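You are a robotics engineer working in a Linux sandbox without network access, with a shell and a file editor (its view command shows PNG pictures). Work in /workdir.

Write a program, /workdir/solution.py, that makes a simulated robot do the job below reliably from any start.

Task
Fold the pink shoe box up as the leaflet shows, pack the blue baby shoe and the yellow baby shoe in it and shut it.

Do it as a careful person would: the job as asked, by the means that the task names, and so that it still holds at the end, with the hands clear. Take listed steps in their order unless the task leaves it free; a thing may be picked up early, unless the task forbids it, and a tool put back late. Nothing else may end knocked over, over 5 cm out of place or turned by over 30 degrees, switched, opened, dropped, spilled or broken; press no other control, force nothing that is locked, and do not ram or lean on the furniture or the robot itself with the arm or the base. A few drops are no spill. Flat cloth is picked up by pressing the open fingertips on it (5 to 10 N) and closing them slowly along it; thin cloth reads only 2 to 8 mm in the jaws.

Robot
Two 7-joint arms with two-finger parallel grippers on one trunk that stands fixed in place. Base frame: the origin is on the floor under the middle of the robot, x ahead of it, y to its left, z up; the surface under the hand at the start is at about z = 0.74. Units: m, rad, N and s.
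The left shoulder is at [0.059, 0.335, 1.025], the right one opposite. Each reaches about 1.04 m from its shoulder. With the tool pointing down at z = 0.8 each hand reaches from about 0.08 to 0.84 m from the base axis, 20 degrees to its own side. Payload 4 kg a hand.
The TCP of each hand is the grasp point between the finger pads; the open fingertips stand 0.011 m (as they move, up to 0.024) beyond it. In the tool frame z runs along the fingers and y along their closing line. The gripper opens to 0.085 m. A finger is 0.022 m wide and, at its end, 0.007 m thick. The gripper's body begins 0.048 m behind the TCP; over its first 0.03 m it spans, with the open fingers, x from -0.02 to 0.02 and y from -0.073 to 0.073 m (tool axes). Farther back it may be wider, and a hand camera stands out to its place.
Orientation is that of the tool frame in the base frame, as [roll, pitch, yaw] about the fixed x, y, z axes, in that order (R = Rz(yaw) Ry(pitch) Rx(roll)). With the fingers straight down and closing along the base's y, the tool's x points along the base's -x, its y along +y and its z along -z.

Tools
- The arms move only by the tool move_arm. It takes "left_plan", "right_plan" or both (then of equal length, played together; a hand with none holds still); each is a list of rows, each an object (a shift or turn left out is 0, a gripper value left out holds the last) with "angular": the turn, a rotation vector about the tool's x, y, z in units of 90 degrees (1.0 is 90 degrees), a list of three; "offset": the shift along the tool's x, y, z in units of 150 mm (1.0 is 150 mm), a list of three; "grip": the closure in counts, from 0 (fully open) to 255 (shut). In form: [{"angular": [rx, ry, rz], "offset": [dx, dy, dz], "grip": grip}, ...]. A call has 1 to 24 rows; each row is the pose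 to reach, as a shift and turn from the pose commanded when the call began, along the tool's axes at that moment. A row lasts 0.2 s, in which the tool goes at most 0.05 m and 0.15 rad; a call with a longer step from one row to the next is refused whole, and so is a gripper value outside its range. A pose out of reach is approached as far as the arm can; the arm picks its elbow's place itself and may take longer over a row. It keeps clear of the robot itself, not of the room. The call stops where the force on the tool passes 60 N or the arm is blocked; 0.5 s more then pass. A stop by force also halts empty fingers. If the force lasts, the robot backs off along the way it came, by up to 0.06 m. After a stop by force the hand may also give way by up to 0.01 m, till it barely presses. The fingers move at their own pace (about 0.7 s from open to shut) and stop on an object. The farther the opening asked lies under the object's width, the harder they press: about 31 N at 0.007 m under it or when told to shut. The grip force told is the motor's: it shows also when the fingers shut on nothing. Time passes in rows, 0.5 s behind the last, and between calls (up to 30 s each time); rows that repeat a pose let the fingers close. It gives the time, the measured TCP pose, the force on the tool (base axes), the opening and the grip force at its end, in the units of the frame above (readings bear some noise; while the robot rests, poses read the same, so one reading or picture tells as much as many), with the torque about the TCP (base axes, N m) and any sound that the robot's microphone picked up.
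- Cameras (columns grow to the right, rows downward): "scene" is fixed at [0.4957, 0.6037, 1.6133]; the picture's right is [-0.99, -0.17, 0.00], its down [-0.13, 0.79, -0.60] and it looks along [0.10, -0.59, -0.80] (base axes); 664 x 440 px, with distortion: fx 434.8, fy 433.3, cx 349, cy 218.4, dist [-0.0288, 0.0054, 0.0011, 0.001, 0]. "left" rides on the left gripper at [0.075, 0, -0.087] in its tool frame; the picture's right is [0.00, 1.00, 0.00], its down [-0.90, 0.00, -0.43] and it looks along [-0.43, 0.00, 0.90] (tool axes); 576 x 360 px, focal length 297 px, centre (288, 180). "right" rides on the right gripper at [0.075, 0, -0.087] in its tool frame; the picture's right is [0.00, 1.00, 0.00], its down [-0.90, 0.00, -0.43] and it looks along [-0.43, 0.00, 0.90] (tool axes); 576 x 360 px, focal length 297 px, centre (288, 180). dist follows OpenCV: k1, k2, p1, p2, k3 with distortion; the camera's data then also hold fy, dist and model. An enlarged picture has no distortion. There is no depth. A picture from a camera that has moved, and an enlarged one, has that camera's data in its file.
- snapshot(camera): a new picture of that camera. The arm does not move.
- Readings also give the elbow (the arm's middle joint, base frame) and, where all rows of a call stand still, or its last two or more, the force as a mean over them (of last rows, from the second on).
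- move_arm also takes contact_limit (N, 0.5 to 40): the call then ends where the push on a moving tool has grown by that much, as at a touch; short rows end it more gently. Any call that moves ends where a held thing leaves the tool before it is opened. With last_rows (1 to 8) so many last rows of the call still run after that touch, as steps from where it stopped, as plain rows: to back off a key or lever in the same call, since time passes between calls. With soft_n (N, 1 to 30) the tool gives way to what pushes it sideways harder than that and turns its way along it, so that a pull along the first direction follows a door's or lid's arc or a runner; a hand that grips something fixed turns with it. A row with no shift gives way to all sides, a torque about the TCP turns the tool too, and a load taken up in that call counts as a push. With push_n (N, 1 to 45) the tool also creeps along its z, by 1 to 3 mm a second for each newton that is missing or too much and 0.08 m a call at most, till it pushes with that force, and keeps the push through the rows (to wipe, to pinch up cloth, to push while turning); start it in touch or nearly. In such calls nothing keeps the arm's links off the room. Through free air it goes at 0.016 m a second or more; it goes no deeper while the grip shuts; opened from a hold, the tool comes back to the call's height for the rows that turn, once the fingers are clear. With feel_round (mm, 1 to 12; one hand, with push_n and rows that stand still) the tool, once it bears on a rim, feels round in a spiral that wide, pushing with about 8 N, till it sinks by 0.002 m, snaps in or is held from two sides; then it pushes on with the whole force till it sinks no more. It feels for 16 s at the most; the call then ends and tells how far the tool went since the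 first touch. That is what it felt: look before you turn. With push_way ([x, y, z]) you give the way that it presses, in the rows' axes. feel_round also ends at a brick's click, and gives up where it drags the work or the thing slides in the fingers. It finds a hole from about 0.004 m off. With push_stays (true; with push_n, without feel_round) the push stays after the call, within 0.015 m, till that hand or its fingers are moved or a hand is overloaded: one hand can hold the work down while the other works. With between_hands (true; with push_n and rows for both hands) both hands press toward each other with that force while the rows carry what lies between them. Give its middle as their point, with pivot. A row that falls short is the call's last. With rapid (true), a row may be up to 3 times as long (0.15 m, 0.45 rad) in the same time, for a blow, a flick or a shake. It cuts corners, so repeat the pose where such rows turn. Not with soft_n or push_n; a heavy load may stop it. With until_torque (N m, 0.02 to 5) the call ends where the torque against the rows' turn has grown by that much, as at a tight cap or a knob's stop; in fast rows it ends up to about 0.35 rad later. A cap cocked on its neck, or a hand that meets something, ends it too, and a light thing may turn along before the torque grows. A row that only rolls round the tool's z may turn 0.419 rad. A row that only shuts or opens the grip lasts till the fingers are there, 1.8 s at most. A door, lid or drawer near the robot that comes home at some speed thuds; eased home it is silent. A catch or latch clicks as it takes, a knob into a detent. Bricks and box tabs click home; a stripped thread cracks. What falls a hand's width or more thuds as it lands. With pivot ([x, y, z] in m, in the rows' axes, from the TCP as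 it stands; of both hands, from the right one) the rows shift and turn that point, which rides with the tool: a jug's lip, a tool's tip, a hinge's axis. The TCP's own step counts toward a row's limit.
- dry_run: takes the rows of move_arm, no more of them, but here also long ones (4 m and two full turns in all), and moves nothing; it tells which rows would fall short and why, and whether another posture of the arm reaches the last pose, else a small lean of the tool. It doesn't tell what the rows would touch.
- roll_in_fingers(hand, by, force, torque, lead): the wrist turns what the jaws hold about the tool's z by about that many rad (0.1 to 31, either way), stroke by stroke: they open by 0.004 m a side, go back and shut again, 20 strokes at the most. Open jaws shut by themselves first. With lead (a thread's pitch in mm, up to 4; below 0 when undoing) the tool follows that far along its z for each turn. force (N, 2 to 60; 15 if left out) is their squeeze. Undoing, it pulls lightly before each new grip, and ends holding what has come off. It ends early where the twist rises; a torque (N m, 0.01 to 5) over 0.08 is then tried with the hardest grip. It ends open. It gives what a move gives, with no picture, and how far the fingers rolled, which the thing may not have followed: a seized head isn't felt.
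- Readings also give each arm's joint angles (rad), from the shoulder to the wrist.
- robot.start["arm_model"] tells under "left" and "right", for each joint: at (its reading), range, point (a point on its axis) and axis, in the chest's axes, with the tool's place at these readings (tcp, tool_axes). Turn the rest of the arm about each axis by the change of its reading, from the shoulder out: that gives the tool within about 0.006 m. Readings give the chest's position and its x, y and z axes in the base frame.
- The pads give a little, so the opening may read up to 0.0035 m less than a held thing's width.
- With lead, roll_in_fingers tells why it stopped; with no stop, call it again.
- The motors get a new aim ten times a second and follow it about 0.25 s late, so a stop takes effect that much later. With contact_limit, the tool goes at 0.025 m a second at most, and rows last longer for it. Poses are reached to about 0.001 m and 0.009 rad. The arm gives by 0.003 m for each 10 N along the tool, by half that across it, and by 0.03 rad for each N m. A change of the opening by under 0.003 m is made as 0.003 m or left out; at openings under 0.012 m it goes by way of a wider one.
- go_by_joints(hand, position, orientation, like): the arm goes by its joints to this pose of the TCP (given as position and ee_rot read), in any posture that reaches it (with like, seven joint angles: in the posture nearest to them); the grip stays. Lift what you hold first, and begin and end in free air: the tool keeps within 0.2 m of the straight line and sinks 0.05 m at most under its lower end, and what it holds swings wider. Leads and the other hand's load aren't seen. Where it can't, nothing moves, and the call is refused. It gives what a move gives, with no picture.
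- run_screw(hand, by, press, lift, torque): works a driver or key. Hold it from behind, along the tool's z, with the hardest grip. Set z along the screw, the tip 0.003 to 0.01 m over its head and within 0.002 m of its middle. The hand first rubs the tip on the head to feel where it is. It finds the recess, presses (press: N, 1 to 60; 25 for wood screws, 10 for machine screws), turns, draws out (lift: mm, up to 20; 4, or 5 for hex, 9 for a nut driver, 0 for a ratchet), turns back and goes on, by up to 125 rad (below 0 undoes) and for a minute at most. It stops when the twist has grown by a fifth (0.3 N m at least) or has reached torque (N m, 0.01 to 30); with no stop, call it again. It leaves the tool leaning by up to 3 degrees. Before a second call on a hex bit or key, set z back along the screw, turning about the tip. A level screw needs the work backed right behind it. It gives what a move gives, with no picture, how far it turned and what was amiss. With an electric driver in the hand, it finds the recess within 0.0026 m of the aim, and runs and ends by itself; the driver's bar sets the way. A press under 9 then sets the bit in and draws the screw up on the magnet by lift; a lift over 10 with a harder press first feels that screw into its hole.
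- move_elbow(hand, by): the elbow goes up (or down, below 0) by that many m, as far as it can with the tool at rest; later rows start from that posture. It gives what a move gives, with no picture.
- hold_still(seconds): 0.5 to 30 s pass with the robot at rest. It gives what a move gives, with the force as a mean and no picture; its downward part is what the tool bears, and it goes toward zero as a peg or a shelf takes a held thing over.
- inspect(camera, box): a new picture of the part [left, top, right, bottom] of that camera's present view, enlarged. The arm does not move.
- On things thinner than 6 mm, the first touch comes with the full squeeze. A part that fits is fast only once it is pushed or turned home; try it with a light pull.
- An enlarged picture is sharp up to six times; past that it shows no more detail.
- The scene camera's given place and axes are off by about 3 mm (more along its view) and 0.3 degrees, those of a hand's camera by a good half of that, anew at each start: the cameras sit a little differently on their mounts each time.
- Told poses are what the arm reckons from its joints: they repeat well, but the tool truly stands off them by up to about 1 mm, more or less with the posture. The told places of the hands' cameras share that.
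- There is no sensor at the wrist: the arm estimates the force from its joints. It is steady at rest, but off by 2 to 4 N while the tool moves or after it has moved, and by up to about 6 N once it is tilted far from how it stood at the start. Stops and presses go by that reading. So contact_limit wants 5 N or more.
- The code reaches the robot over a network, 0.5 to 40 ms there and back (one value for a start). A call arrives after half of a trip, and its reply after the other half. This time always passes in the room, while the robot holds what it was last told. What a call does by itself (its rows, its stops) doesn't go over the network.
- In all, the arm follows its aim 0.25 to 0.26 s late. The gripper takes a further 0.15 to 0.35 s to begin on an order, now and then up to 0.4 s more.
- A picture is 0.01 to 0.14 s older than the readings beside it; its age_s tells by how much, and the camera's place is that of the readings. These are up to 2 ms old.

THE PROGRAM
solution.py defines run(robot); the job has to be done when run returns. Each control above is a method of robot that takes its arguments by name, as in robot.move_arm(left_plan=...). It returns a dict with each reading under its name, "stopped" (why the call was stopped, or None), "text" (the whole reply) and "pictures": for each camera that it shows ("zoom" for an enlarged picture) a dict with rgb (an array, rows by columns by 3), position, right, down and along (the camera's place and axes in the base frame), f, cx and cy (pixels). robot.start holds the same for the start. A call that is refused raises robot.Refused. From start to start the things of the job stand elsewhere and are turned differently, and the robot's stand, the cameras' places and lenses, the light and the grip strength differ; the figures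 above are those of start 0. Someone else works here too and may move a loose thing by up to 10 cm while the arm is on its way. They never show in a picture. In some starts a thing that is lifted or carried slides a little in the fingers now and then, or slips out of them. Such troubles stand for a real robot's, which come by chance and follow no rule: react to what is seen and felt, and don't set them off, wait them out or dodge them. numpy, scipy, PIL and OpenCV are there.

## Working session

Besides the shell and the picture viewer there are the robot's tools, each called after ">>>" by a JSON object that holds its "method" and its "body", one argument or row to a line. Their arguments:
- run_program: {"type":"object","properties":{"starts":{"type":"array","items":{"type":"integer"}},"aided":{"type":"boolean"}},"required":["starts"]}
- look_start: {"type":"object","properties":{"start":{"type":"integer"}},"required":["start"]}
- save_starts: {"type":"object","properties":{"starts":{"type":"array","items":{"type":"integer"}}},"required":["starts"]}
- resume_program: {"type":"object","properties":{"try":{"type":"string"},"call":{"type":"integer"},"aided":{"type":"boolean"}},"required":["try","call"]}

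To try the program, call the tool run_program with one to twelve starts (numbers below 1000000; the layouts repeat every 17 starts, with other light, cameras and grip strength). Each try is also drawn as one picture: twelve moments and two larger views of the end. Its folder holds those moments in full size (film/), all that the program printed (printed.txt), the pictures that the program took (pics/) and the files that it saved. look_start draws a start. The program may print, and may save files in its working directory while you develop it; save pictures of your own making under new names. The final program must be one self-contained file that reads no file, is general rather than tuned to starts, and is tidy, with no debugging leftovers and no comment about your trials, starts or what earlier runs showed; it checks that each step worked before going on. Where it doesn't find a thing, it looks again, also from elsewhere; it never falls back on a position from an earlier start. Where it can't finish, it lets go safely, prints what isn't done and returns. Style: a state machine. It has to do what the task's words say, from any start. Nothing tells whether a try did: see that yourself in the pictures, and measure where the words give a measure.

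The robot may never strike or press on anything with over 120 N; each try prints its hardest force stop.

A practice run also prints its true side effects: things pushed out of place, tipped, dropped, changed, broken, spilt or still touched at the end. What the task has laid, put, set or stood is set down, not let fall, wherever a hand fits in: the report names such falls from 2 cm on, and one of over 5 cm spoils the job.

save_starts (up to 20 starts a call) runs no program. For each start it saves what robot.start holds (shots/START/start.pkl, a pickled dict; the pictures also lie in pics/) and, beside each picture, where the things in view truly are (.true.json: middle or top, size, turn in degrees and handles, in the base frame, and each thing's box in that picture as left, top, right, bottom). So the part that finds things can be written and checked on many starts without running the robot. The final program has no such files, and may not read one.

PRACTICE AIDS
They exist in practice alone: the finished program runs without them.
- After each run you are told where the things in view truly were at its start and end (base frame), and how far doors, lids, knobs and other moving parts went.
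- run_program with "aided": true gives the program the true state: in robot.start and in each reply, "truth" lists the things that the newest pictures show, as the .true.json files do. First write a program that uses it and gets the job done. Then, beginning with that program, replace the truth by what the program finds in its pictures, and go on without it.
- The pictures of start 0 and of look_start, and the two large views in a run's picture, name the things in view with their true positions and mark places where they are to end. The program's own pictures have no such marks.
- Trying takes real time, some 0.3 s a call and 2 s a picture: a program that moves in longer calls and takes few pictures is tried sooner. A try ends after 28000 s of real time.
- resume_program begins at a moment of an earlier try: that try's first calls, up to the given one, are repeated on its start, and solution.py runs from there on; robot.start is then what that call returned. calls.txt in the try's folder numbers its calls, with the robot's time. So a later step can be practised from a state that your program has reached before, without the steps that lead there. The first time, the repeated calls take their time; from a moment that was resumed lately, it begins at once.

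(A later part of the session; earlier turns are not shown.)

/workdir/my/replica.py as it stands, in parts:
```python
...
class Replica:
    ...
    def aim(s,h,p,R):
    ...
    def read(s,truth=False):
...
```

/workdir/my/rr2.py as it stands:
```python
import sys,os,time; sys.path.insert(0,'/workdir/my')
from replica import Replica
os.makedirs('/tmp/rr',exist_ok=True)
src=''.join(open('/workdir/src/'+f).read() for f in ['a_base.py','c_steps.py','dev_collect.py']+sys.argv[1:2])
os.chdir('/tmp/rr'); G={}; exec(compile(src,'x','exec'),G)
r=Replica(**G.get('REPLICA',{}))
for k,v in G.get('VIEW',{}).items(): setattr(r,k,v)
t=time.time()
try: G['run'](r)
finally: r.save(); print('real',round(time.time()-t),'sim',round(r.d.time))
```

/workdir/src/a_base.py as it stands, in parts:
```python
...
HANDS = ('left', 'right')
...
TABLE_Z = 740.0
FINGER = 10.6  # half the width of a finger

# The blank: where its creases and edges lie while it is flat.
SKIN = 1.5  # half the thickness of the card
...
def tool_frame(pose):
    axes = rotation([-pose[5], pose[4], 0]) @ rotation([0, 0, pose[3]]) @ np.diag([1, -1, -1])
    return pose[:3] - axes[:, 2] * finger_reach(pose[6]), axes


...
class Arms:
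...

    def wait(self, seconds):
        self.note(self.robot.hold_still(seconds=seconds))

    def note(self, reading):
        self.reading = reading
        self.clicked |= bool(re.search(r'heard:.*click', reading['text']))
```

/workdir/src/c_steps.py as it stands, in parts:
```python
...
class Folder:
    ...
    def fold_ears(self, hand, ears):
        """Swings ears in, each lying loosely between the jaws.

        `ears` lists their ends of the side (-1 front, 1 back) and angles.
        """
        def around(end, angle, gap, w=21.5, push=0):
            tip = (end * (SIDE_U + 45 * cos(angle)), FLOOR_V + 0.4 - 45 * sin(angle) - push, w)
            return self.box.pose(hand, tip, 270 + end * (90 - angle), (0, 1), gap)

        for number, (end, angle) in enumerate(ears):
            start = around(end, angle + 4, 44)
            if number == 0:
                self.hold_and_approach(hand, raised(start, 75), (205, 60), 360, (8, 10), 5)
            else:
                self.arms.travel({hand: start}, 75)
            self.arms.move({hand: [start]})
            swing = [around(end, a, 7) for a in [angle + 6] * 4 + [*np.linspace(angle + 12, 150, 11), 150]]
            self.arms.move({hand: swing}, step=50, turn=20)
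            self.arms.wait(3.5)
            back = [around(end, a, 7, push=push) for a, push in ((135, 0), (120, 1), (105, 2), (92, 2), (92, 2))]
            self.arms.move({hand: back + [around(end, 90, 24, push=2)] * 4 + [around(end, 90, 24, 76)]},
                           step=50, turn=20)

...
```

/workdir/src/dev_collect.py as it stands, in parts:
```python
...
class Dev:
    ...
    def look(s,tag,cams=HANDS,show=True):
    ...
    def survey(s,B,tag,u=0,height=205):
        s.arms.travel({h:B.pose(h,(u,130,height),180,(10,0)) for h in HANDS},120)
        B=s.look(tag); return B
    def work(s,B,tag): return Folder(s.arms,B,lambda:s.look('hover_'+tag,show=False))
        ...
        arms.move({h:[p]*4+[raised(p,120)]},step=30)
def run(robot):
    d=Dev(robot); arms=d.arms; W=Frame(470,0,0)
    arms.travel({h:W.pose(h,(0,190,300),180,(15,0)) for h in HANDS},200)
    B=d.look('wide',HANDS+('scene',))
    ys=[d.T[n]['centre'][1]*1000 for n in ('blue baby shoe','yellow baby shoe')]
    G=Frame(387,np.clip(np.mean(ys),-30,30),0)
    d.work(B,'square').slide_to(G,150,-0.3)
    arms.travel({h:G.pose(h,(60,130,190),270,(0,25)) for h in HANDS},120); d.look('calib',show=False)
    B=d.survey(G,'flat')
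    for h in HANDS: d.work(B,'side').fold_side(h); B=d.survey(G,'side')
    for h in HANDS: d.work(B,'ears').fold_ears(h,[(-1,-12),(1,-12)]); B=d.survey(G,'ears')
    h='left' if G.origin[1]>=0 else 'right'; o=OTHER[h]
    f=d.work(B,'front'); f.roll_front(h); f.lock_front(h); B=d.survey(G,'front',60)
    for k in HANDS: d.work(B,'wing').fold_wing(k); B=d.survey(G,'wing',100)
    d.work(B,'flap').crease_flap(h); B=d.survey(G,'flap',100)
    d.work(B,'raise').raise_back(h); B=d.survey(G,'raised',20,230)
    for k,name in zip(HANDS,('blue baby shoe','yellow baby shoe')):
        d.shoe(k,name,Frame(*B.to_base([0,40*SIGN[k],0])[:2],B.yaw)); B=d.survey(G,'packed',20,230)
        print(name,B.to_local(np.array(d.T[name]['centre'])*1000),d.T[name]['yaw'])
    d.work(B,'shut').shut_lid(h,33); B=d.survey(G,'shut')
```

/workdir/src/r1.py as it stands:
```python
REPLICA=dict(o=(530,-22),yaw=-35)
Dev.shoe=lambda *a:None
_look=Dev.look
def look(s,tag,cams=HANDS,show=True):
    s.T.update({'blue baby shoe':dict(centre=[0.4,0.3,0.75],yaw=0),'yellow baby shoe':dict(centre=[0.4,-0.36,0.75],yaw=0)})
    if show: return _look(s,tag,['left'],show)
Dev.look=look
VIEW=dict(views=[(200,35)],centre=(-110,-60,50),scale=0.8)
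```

```bash
cd /workdir/src && python3 - <<'EOF'
s=open('a_base.py').read()
s=s.replace("FINGER = 10.6  # half the width of a finger\n","FINGER = 10.6  # half the width of a finger\nEASY_POSTURE = (-8, 31, -55, 94, 19, 75, 129)  # joint angles with the elbow up and out\n")
s=s.replace('''    def wait(self, seconds):''','''    def ease_elbow(self, hand):
        """Turning a hand drags its elbow round; this takes it out of the other arm's way."""
        if abs(np.degrees(self.reading[hand + '_joint angles'][2]) - EASY_POSTURE[2]) > 20:
            place, axes = tool_frame(self.aim[hand])
            self.note(self.robot.go_by_joints(
                hand=hand, position=(place / 1000).tolist(), like=np.radians(EASY_POSTURE).tolist(),
                orientation=Rotation.from_matrix(axes).as_euler('xyz').tolist()))

    def wait(self, seconds):''')
open('a_base.py','w').write(s)
s=open('c_steps.py').read()
s=s.replace("(205, 60), 360, (8, 10), 5)","(240, 65), 180, (8, 12), 5)")
open('c_steps.py','w').write(s)
s=open('dev_collect.py').read()
s=s.replace("        B=s.look(tag); return B","        if 'left_elbow' in s.arms.reading:\n            for h in HANDS: s.arms.ease_elbow(h)\n        B=s.look(tag); return B")
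s=s.replace("def run(robot):\n","def run(robot):\n    try: run2(robot)\n    except Exception as e: print('ERR',repr(e))\ndef run2(robot):\n")
open('dev_collect.py','w').write(s)
EOF
python3 ../my/rr2.py r1.py | head -8; cat a_base.py c_steps.py dev_collect.py > ../solution.py
```

```text
wide n 2 t 0.7 [530. -22.] -35.0 
flat n 10 t 13.2 [387.3 -30. ] 0.0 
side n 21 t 35.9 [387.  -33.7] 0.8 LBE=-5 LFE=-4 LS=82
side n 32 t 58.6 [386.9 -29.3] -0.1 RBE=-4 RFE=-3 RS=81
ears n 47 t 88.2 [387.  -28.7] -0.3 LBE=85 LFE=84
ears n 62 t 117.8 [387.1 -29.2] -0.2 RBE=85 RFE=84
     . 72 NEAR left pod/right outerp:0
     . 73 NEAR left pod/right outerp:26
```

>>> {"method": "run_program", "body": {
  "starts": [20],
  "aided": true
}}

```text
start 20: the program ran to its end; ended at 301 s after 179 calls; force stops 0; side effects: none; picture: runs/037_start20/film.png
truly, at the start (base frame, m): pink shoe box middle [0.53, -0.022, 0.741], turned -125.0 degrees; blue baby shoe middle [0.479, 0.315, 0.755], turned -103.0 degrees; pink shoe box inside top [0.531, -0.023, 0.743], turned -125.0 degrees; yellow baby shoe middle [0.479, -0.325, 0.755], turned 159.0 degrees; pink shoe box left front ear middle [0.519, 0.136, 0.741], turned to -0.0 degrees (shut 90.0, open 0.0); pink shoe box right back ear middle [0.54, -0.18, 0.741], turned to 0.0 degrees (shut 90.0, open 0.0); pink shoe box right side middle [0.458, -0.123, 0.741], turned to 0.0 degrees (shut 90.0, open 0.0); pink shoe box left side middle [0.601, 0.078, 0.741], turned to 0.0 degrees (shut 90.0, open 0.0); pink shoe box right lid wing middle [0.627, -0.229, 0.741], turned to 0.0 degrees (shut 90.0, open 0.0); pink shoe box wall top middle [0.423, 0.054, 0.741], turned to -0.0 degrees (shut 90.0, open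 0.0); pink shoe box inner wall middle [0.399, 0.071, 0.741], turned to -0.0 degrees (shut 90.0, open 0.0); pink shoe box front wall middle [0.447, 0.036, 0.741], turned to -0.0 degrees (shut 90.0, open 0.0); pink shoe box back wall middle [0.612, -0.08, 0.741], turned to -0.0 degrees (shut 90.0, open 0.0); pink shoe box right front ear middle [0.377, -0.065, 0.741], turned to -0.0 degrees (shut 90.0, open 0.0); pink shoe box lid middle [0.69, -0.136, 0.741], turned to 0.0 degrees (shut 90.0, open 0.0); pink shoe box left back ear middle [0.682, 0.02, 0.741], turned to 0.0 degrees (shut 90.0, open 0.0)
truly, at the end (base frame, m): pink shoe box middle [0.394, -0.01, 0.741], turned -90.0 degrees; blue baby shoe middle [0.45, 0.234, 0.755], turned -123.0 degrees; pink shoe box inside top [0.396, -0.01, 0.743], turned -90.0 degrees; yellow baby shoe middle [0.479, -0.325, 0.755], turned 159.0 degrees; pink shoe box left side middle [0.395, 0.087, 0.768], turned to 88.8 degrees (shut 90.0, open 0.0); pink shoe box left back ear middle [0.468, 0.058, 0.769], turned to 84.4 degrees (shut 90.0, open 0.0); pink shoe box left lid wing middle [0.558, 0.08, 0.832], turned to 94.2 degrees (shut 90.0, open 0.0); pink shoe box right lid wing middle [0.557, -0.101, 0.832], turned to 93.2 degrees (shut 90.0, open 0.0); pink shoe box back wall middle [0.49, -0.01, 0.757], turned to 36.5 degrees (shut 90.0, open 0.0); pink shoe box right side middle [0.394, -0.107, 0.768], turned to 88.8 degrees (shut 90.0, open 0.0); pink shoe box wall top middle [0.323, -0.009, 0.795], turned to 81.5 degrees (shut 90.0, open 0.0); pink shoe box lid middle [0.567, -0.01, 0.814], turned to -0.2 degrees (shut 90.0, open 0.0); pink shoe box inner wall middle [0.327, -0.009, 0.769], turned to 97.6 degrees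 (shut 90.0, open 0.0); pink shoe box right back ear middle [0.468, -0.078, 0.769], turned to 84.4 degrees (shut 90.0, open 0.0); pink shoe box front wall middle [0.32, -0.009, 0.768], turned to 89.5 degrees (shut 90.0, open 0.0); pink shoe box lid flap middle [0.623, -0.011, 0.877], turned to 51.0 degrees (shut 90.0, open 0.0)
truly, parts that move: pink shoe box left front ear turns from 90 (shut) to 0 (open) degrees: -0 at the start, -27.9 to 145.4 on the way, 89.6 at the end; pink shoe box right back ear turns from 90 (shut) to 0 (open) degrees: 0 at the start, -27.9 to 146 on the way, 84.4 at the end; pink shoe box right side turns from 90 (shut) to 0 (open) degrees: 0 at the start, 0 to 146.7 on the way, 88.8 at the end; pink shoe box left side turns from 90 (shut) to 0 (open) degrees: 0 at the start, 0 to 146.5 on the way, 88.8 at the end; pink shoe box right lid wing turns from 90 (shut) to 0 (open) degrees: 0 at the start, 0 to 160.4 on the way, 93.2 at the end; pink shoe box wall top turns from 90 (shut) to 0 (open) degrees: -0 at the start, -0.4 to 82.7 on the way, 81.5 at the end; pink shoe box inner wall turns from 90 (shut) to 0 (open) degrees: -0 at the start, -0.1 to 109.1 on the way, 97.6 at the end; pink shoe box front wall turns from 90 (shut) to 0 (open) degrees: -0 at the start, -0.1 to 90.5 on the way, 89.5 at the end
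wide n 5 t 1.6 [529.6 -22.1] -35.3 
flat n 20 t 22.3 [387.4  -4.8] 0.2 
side n 34 t 46.3 [388.   -6.2] 0.7 LBE=-12 LFE=-12 LS=85
side n 48 t 69.9 [388.8  -4.8] 0.0 RBE=-12 RFE=-12 RS=85
ears n 67 t 103.5 [389.8  -4.8] 0.2 LBE=84 LFE=83 LS=83
ears n 86 t 137.4 [390.   -3.8] 0.0 RBE=84 RFE=84 RS=83
  TEXT 101 ['stopped in row 5 (right hand): the held thing left the tool; the commanded pose is now the measured one']
  TEXT 109 ['heard: click, click']
front n 117 t 195.2 [392.  -10.2] 0.0 FW=90 IW=98 LFE=90 LS=89 RFE=90 RS=89 WT=82
wing n 132 t 222.6 [393.7  -8.2] -0.8 LW=94
wing n 147 t 250.5 [394.9  -9.7] -0.1 RW=94
flap n 160 t 271.1 [393.5  -9.2] -0.8 
raised n 173 t 292.4 [394.3  -9.7] -0.3 flap=51
touch False
  TEXT 180 ['stopped in row 9 (left hand): the held thing left the tool; the commanded pose is now the measured one']
ERR Trouble('stopped in row 9 (left hand): the held thing left the tool; the commanded pose is now the measured one')
```

```bash
cd /workdir; awk '$1>=98 && $1<=116' runs/037_start20/log.txt | cut -c1-150 | grep -vE "^(99|103|104|106) "; echo; awk '$1>=174' runs/037_start20/log.txt | grep " l " | cut -c1-150; echo; grep -E " 945. " runs/037_start20/log.txt | awk '{print $1,$3}' | tr '\n' ' ' | head -c 0; grep -E " 945. " runs/037_start20/log.txt | sed -E 's/q \[[^]]*\]//; s/F \[[^]]*\]//; s/el \[[^]]*\]//' | awk 'NR%2==0 || 1' | tail -24
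```

```text
98 163.7 l q [416.   23.2 729.  360.   28.    0.    0. ] give [ 2.1 -1.1 18.4] w 0.0 F [-1.8  5.1 34.4] el [ 331.   82. 1230.] j [ 43  60  26  72 -34 
98 163.7 r q [351.4 -35.8 794.9  90.    0.    0.    0. ] give [ 1.2 -0.4  1.3] w 0.0 F [-0.8 -3.7  2.6] el [ 260. -209. 1375.] j [ 32  34 -18 110  16 
100 167.4 l q [416.   23.2 729.  360.   28.    0.    0. ] give [ 2.1 -1.1 18.4] w 0.0 F [-1.7  5.1 34. ] el [ 331.   82. 1230.] j [ 43  60  26  72 -34
100 167.4 r q [319.5 -35.8 778.9  90.    0.    0.   51. ] give [5.1 0.7 6.2] w 52.5 F [ 3.5 -4.6 10. ] el [ 246. -194. 1377.] j [ 37  34 -16 115  18  
102 170.1 l q [416.   23.2 729.  360.   28.    0.    0. ] give [ 2.3 -1.3 18.1] w 0.0 F [-3.5  3.9 35.5] el [ 332.   83. 1230.] j [ 43  60  26  72 -34
102 170.1 r q [326.  -35.8 766.3  90.    0.    0.   28. ] give [0.5 0.3 0.5] w 27.8 F [ 0.9 -1.9  2. ] el [ 260. -187. 1367.] j [ 37  36 -15 115  18  
105 174.4 l q [450.   36.2 830.  360.   28.    0.    0. ] give [-0.3  0.4 -1.1] w 0.0 F [0.  1.  0.7] el [ 331.  107. 1257.] j [ 41  56  28  64 -31  9
105 174.4 r q [320.  -38.8 761.   90.    0.    0.   12. ] give [0.6 0.2 0.2] w 14.4 F [-1.3 -1.8  2.2] el [ 258. -185. 1366.] j [ 38  36 -15 116  18  
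107 178.6 l q [321.   58.2 812.  450.    0.   28.    0. ] give [-0.4 -0.3 -1.1] w 0.0 F [1.2 0.3 0.3] el [ 192.  164. 1388.] j [ 53  30  39 136 -82  4
107 178.6 r q [320.  -38.8 761.   90.    0.  -20.    0. ] give [0.7 0.2 1.3] w 9.2 F [-0.4 -2.   5.8] el [ 308. -284. 1361.] j [ 12  37 -30 130  18   
108 180.1 l q [321.   58.2 794.  450.    0.   28.    0. ] give [0.2 0.3 7.6] w 0.0 F [-2.5  3.4 21.9] el [ 204.  158. 1381.] j [ 52  32  38 137 -85  4
108 180.1 r q [320.  -38.8 761.   90.    0.  -20.    0. ] give [0.9 0.2 1.1] w 9.2 F [ 0.1 -1.9  5.2] el [ 309. -284. 1361.] j [ 12  37 -30 130  18   
109 182.2 l q [321.   58.2 794.  450.    0.   28.    0. ] give [ 0.7 -0.   6.9] w 0.0 F [-1.   2.7 19.6] el [ 204.  157. 1380.] j [ 52  32  38 137 -85
109 182.2 r q [320.  -38.8 761.   90.    0.  -20.   15. ] give [ 0.4  0.3 -0.4] w 15.2 F [ 0.  -2.  -0.6] el [ 309. -282. 1361.] j [ 12  37 -30 131  1
110 184.5 l q [321.   58.2 788.  450.    0.   28.    0. ] give [ 0.9 -0.1 12.7] w 0.0 F [-2.9  5.2 32.3] el [ 206.  157. 1380.] j [ 52  32  38 137 -86
110 184.5 r q [320.  -38.8 761.   90.    0.  -20.   15. ] give [ 0.3  0.4 -0.4] w 15.2 F [ 0.  -1.8 -0.5] el [ 309. -282. 1361.] j [ 12  37 -30 131  1
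111 185.7 l q [321.   58.2 810.  450.    0.   28.    0. ] give [-0.2 -0.2 -1.6] w 0.0 F [ 1.2  1.5 -2.8] el [ 195.  164. 1387.] j [ 53  30  39 136 -83
111 185.7 r q [320.  -38.8 761.   90.    0.  -20.   15. ] give [ 0.6  0.3 -0.5] w 15.2 F [-0.3 -1.9 -0.6] el [ 309. -282. 1361.] j [ 12  37 -30 131  1
112 187.9 l q [321.  106.2 860.  450.    0.   28.    0. ] give [-0.1  0.6 -0.8] w 0.0 F [ 0.8  1.5 -0.8] el [ 158.  224. 1420.] j [ 50  19  45 136 -64
112 187.9 r q [320.  -58.8 841.   90.    0.  -20.   30. ] give [ 0.7 -0.  -0.7] w 30.3 F [-0.7 -1.9 -2.2] el [ 250. -355. 1400.] j [ -5  28 -48 128  1
113 188.6 l q [321.  106.2 860.  450.    0.   28.    0. ] give [ 0.1  0.4 -0.8] w 0.0 F [ 0.9  1.4 -1. ] el [ 158.  224. 1420.] j [ 50  19  45 136 -64
113 188.6 r q [320.  -58.8 860.   90.    0.  -20.   30. ] give [ 0.5 -0.4 -0.6] w 30.3 F [-0.4 -2.5 -1.7] el [ 234. -364. 1407.] j [ -9  26 -52 127  1
114 192.4 l q [447. 125. 945. 180.  10.   0.   0.] give [ 0.6 -0.  -0.3] w 0.0 F [0.2 2.7 0.9] el [ 423.  424. 1215.] j [-13  64 -97  83  55 102 104]
114 192.4 r q [ 447. -135.  945.  180.   10.    0.    0.] give [ 0.4 -0.5 -0.5] w 0.0 F [-0.2 -0.5 -2.1] el [ 349. -403. 1322.] j [-12  46 -70  84  34

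174 293.9 l q [479. 315. 940. 257.   0.   0.  80.] give [-0.2  0.6  0.4] w 79.9 F [ 0.2 -0.3 -0.1] el [ 212.  384. 1413.] j [-18  23 -27  99  12  61  
175 294.8 l q [479. 315. 860. 257.   0.   0.  80.] give [ 0.2 -0.3  0.4] w 79.9 F [2.6 1.  1.2] el [ 257.  389. 1392.] j [-15  30 -24 106  16  48  86]
177 295.8 l q [479. 315. 780. 257.   0.   0.  80.] give [-0.5 -0.5  0.2] w 79.9 F [-1.4  0.6 -1.1] el [ 311.  388. 1357.] j [-12  38 -20 110  21  35  
178 297.4 l q [479. 315. 751. 257.   0.   0.  80.] give [ 0.  -0.1  0.1] w 79.9 F [-0.7 -0.5 -0.3] el [ 332.  385. 1341.] j [-10  41 -18 111  23  31  
179 299.1 l q [479. 315. 749. 257.   0.   0.   0.] give [-0.2  0.2  0.6] w 41.4 F [1.3 1.  0.2] el [ 324.  386. 1348.] j [-11  40 -18 111  23  32  80]
180 301.4 l q [439.7 179.1 835.  220.2  -0.2  -0.1  31.4] give [0. 0. 0.] w 31.4 F [ 0.9  0.5 -0.4] el [ 281.  346. 1383.] j [ -2  32 -34 109  25  46 

16 16.4 l  give [0.6 0.  0.1] w 0.0   j [ 11  24 -25  95   4  72 144]
16 16.4 r  give [0.2 0.  0.2] w 0.0   j [ 36  21  13  96  -9  72 160]
32 46.3 l  give [ 0.5 -0.1  0.1] w 0.0   j [  3  27 -37  94  10  73 138]
32 46.3 r  give [-0.1  0.1  0.2] w 0.0   j [ -9  32 -56  95  19  75 130]
46 69.9 l  give [-0.4 -0.1  0.4] w 0.0   j [  2  26 -38  94  10  72 138]
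46 69.9 r  give [ 0.3 -0.7 -0.1] w 0.0   j [ -1  26 -41  95  11  72 138]
64 101.7 l  give [ 0.4  0.2 -0.4] w 0.0   j [-15  45 -79  94  36  83 112]
64 101.7 r  give [-0.7 -0.7 -0.7] w 0.0   j [ -1  27 -40  95  11  72 138]
83 135.6 l  give [-0.   0.3  0.5] w 0.0   j [ -7  32 -54  94  19  75 129]
83 135.6 r  give [ 0.1 -0.2 -0.1] w 0.0   j [-17  46 -81  95  37  84 112]
114 192.4 l  give [ 0.6 -0.  -0.3] w 0.0   j [-13  64 -97  83  55 102 104]
114 192.4 r  give [ 0.4 -0.5 -0.5] w 0.0   j [-12  46 -70  84  34  86 122]
129 220.7 l  give [-0.1 -0.   0.1] w 0.0   j [  9  35 -24  76   8  80 148]
129 220.7 r  give [ 0.1 -0.4 -0.4] w 0.0   j [-10  48 -67  76  36  88 126]
144 249.0 l  give [ 0.  -0.7  0.4] w 0.0   j [ -2  41 -48  75  23  84 136]
144 249.0 r  give [ 0.5 -0.5 -0.6] w 0.0   j [  6  36 -29  76  12  80 146]
158 271.1 l  give [0.4 0.2 0.9] w 0.0   j [ -2  41 -48  75  23  84 136]
158 271.1 r  give [ 0.1 -0.5  0.3] w 0.0   j [ -2  40 -45  76  21  83 138]
```

View /workdir/runs/037_start20/film.png

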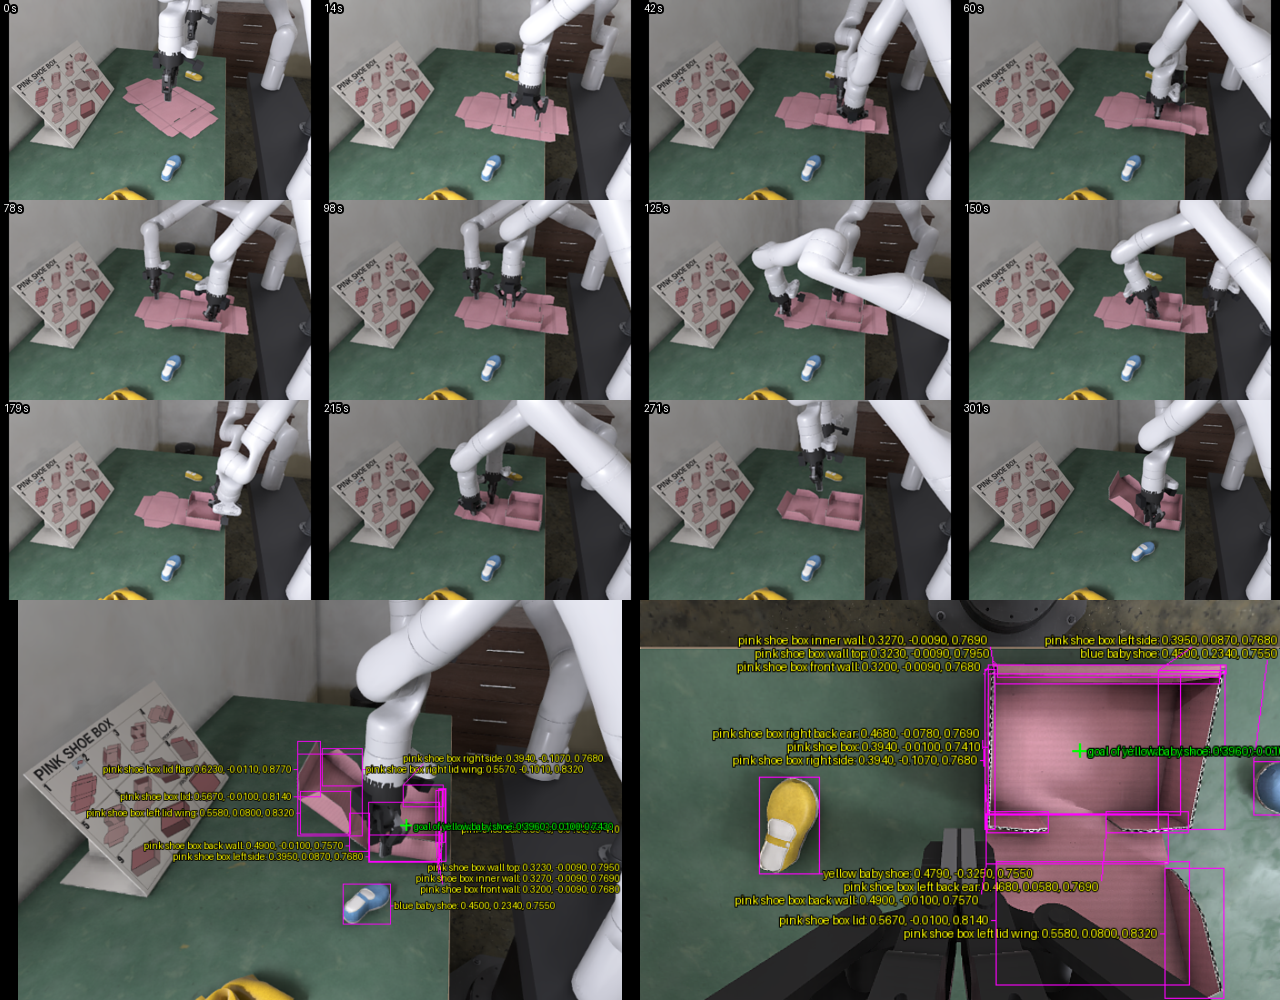

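```bash
cd /workdir; ls; ls src runs | head -80; cat src/a_base.py
```

```text
my
pics
runs
shots
solution.py
src
start0
runs:
002_start6
003_start15
004_start15
005_start15
006_start15
007_start15
008_start15
009_start15
010_start15
011_start15
012_start15
013_start15
014_start15
015_start15
016_start15
017_start15
018_start15
019_start15
020_start15
021_start0
021_start15
022_start15
023_start15
024_start15
025_start15
026_start0
026_start15
027_start0
028_start0
029_start0
030_start0
031_start0
032_start0
033_start0
034_start15
035_start20
035_start25
035_start27
035_start29
036_start20
037_start20

src:
a_base.py
c_steps.py
dev_collect.py
r1.py
t1.py
"""Fold the pink shoe box, pack the two baby shoes in it and shut it.

Lengths are in mm and angles in degrees. The box frame has its origin on the
table under the middle of the box's floor: u runs toward the lid, v to the
left and w up. Paths are written for the left hand and mirrored for the right.

Card springs back, so each crease is bent well past the angle it is to keep.
"""
import re
from collections import Counter

import cv2
import numpy as np
from scipy.spatial.transform import Rotation

HANDS = ('left', 'right')
SIGN = {'left': 1, 'right': -1}
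OTHER = {'left': 'right', 'right': 'left'}
TABLE_Z = 740.0
FINGER = 10.6  # half the width of a finger
EASY_POSTURE = (-8, 31, -55, 94, 19, 75, 129)  # joint angles with the elbow up and out

# The blank: where its creases and edges lie while it is flat.
SKIN = 1.5  # half the thickness of the card
FLOOR_U, FLOOR_V, SIDE_U = 74.1, 96.5, 70.7
WALL, SIDE, RIDGE, INNER = 53.0, 53.5, 7.0, 50.6
LID, LID_V, WING, FLAP = 138.0, 91.8, 45.2, 44.5
FRONT_END = -(FLOOR_U + WALL + RIDGE + INNER)
LID_START = FLOOR_U + WALL
LID_END = LID_START + LID


class Trouble(Exception):
    """A step did not go as planned and has to be tried again."""


def sin(angle):
    return np.sin(np.radians(angle))


def cos(angle):
    return np.cos(np.radians(angle))


def rotation(vector):
    return Rotation.from_rotvec(np.radians(vector)).as_matrix()


def wrap(angle, start=-180, period=360):
    return (angle - start) % period + start


class Frame:
    """A place on the table with a direction."""

    def __init__(self, x, y, yaw):
        self.origin = np.array([x, y, TABLE_Z])
        self.yaw = yaw
        self.axes = rotation([0, 0, yaw])

    def to_base(self, points):
        return np.asarray(points, float) @ self.axes.T + self.origin

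    def to_local(self, points):
        return (np.asarray(points, float) - self.origin) @ self.axes

    def toward(self, other, share):
        x, y, _ = self.origin + share * (other.origin - self.origin)
        return Frame(x, y, self.yaw + share * (other.yaw - self.yaw))

    def distance(self, other):
        return np.linalg.norm(self.origin - other.origin)

    def pose(self, hand, tip, heading=180, lean=(0, 0), gap=0):
        """A hand's pose: fingertip x, y, z, heading, lean in x and y, gap.

        The heading is the side its camera is on, the lean the way its wrist
        is tipped, and the gap the opening of its fingers.
        """
        mirror = np.array([1, SIGN[hand], 1])
        lean_x, lean_y, _ = self.axes @ (mirror * [*lean, 0])
        heading = 180 + SIGN[hand] * (heading - 180) + self.yaw
        return np.array([*self.to_base(mirror * tip), heading, lean_x, lean_y, gap])

    def shifted(self, pose, shift):
        return pose + [*(self.axes @ shift), 0, 0, 0, 0]


# ------------------------------------------------------------------- the arms

def finger_reach(gap):
    """How far the fingertips stand beyond the TCP."""
    return np.sqrt(57.15 ** 2 - (gap / 2 - 5) ** 2) - 32.93


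def tool_frame(pose):
    axes = rotation([-pose[5], pose[4], 0]) @ rotation([0, 0, pose[3]]) @ np.diag([1, -1, -1])
    return pose[:3] - axes[:, 2] * finger_reach(pose[6]), axes


def raised(pose, height):
    return np.array([*pose[:2], max(pose[2], TABLE_Z + height), *pose[3:]])


class Arms:
    """Moves both hands through lists of poses and keeps their readings."""

    def __init__(self, robot):
        self.robot = robot
        self.reading = robot.start
        self.clicked = False
        self.aim = {}
        for hand in HANDS:
            self.aim[hand] = self.measured(hand, 180 + SIGN[hand] * 125, self.width(hand))

    def width(self, hand):
        return np.clip(self.reading[hand + '_grip_width'] * 1000, 0, 85)

    def measured(self, hand, near_heading, gap):
        axes = Rotation.from_euler('xyz', self.reading[hand + '_ee_rot']).as_matrix()
        tip = np.array(self.reading[hand + '_position']) * 1000 + axes[:, 2] * finger_reach(gap)
        up = -axes[:, 2]
        spread = max(np.hypot(up[0], up[1]), 1e-9)
        lean = up[:2] / spread * np.degrees(np.arctan2(spread, up[2]))
        side = rotation([-lean[1], lean[0], 0]).T @ axes[:, 0]
        heading = wrap(np.degrees(np.arctan2(side[1], side[0])), near_heading - 180)
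        return np.array([*tip, heading, *lean, gap])

    def actual(self, hand):
        return self.measured(hand, self.aim[hand][3], self.aim[hand][6])

    def give(self, hand):
        """How far the hand is pushed off the place it was sent to."""
        return (self.actual(hand) - self.aim[hand])[:3]

    def rows(self, paths, step, turn):
        """Cuts the paths into rows; the hands pass their n-th poses together."""
        rows = {hand: [] for hand in paths}
        here = {hand: self.aim[hand] for hand in paths}
        for index in range(max(map(len, paths.values()))):
            there = {hand: path[min(index, len(path) - 1)] for hand, path in paths.items()}
            count = 1
            for hand in paths:
                change = there[hand] - here[hand]
                tipping = np.hypot(change[4], change[5])
                count = max(count, (np.linalg.norm(change[:3]) + 0.42 * tipping) / step,
                            1.1 * np.hypot(change[3], tipping) / turn)
            count = int(np.ceil(count - 1e-6))
            for hand in paths:
                rows[hand] += list(np.linspace(here[hand], there[hand], count + 1)[1:])
            here = there
        return rows

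    def plan(self, hand, rows):
        start, start_axes = tool_frame(self.aim[hand])
        plan = []
        for pose in rows:
            place, axes = tool_frame(pose)
            turn = Rotation.from_matrix(start_axes.T @ axes).as_rotvec()
            plan.append({'offset': ((place - start) @ start_axes / 150).tolist(),
                         'angular': (turn / (np.pi / 2)).tolist(),
                         'grip': int(np.clip(round(255 - 3 * pose[6]), 0, 255))})
        return plan

    def move(self, paths, step=40, turn=8, touch=None, carrying=False):
        """Plays the paths at `step` mm and `turn` degrees a row at the most.

        With `touch` (N) it ends at a contact and then returns True.
        """
        rows = self.rows(paths, step, turn)
        while all(rows.values()):
            options = {hand + '_plan': self.plan(hand, part[:24]) for hand, part in rows.items()}
            if step > 48 or turn > 8.5:
                options['rapid'] = True
            if touch:
                options['contact_limit'] = touch
            self.note(self.robot.move_arm(**options))
            wanted = dict(self.aim)
            self.aim.update({hand: part[:24][-1] for hand, part in rows.items()})
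            stop, text = self.reading['stopped'], self.reading['text']
            if not stop and 'out of reach' not in text:
                rows = {hand: part[24:] for hand, part in rows.items()}
                continue
            self.aim = {hand: self.actual(hand) for hand in HANDS}
            if stop and 'left the tool' in stop and not carrying:
                done = int(re.search(r'stopped in row (\d+)', text).group(1)) - 1
                rest = {hand: rows[hand][done:] if hand in rows else [wanted[hand]] for hand in HANDS}
                rows = self.rows(rest, max(step, 20), turn)
            elif stop and touch and 'left the tool' not in stop:
                return True
            else:
                raise Trouble(stop or 'a pose is out of reach')
        return False

    def travel(self, goals, height):
        """Takes the hands over their goals, no lower than `height` on the way."""
        if any(self.aim[hand][2] < TABLE_Z + height - 5 for hand in goals):
            self.move({hand: [raised(self.aim[hand], height)] for hand in goals})
        self.move({hand: [raised(goal, height)] for hand, goal in goals.items()}, step=70, turn=20)

    def ease_elbow(self, hand):
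        """Turning a hand drags its elbow round; this takes it out of the other arm's way."""
        if abs(np.degrees(self.reading[hand + '_joint angles'][2]) - EASY_POSTURE[2]) > 20:
            place, axes = tool_frame(self.aim[hand])
            self.note(self.robot.go_by_joints(
                hand=hand, position=(place / 1000).tolist(), like=np.radians(EASY_POSTURE).tolist(),
                orientation=Rotation.from_matrix(axes).as_euler('xyz').tolist()))

    def wait(self, seconds):
        self.note(self.robot.hold_still(seconds=seconds))

    def note(self, reading):
        self.reading = reading
        self.clicked |= bool(re.search(r'heard:.*click', reading['text']))
```

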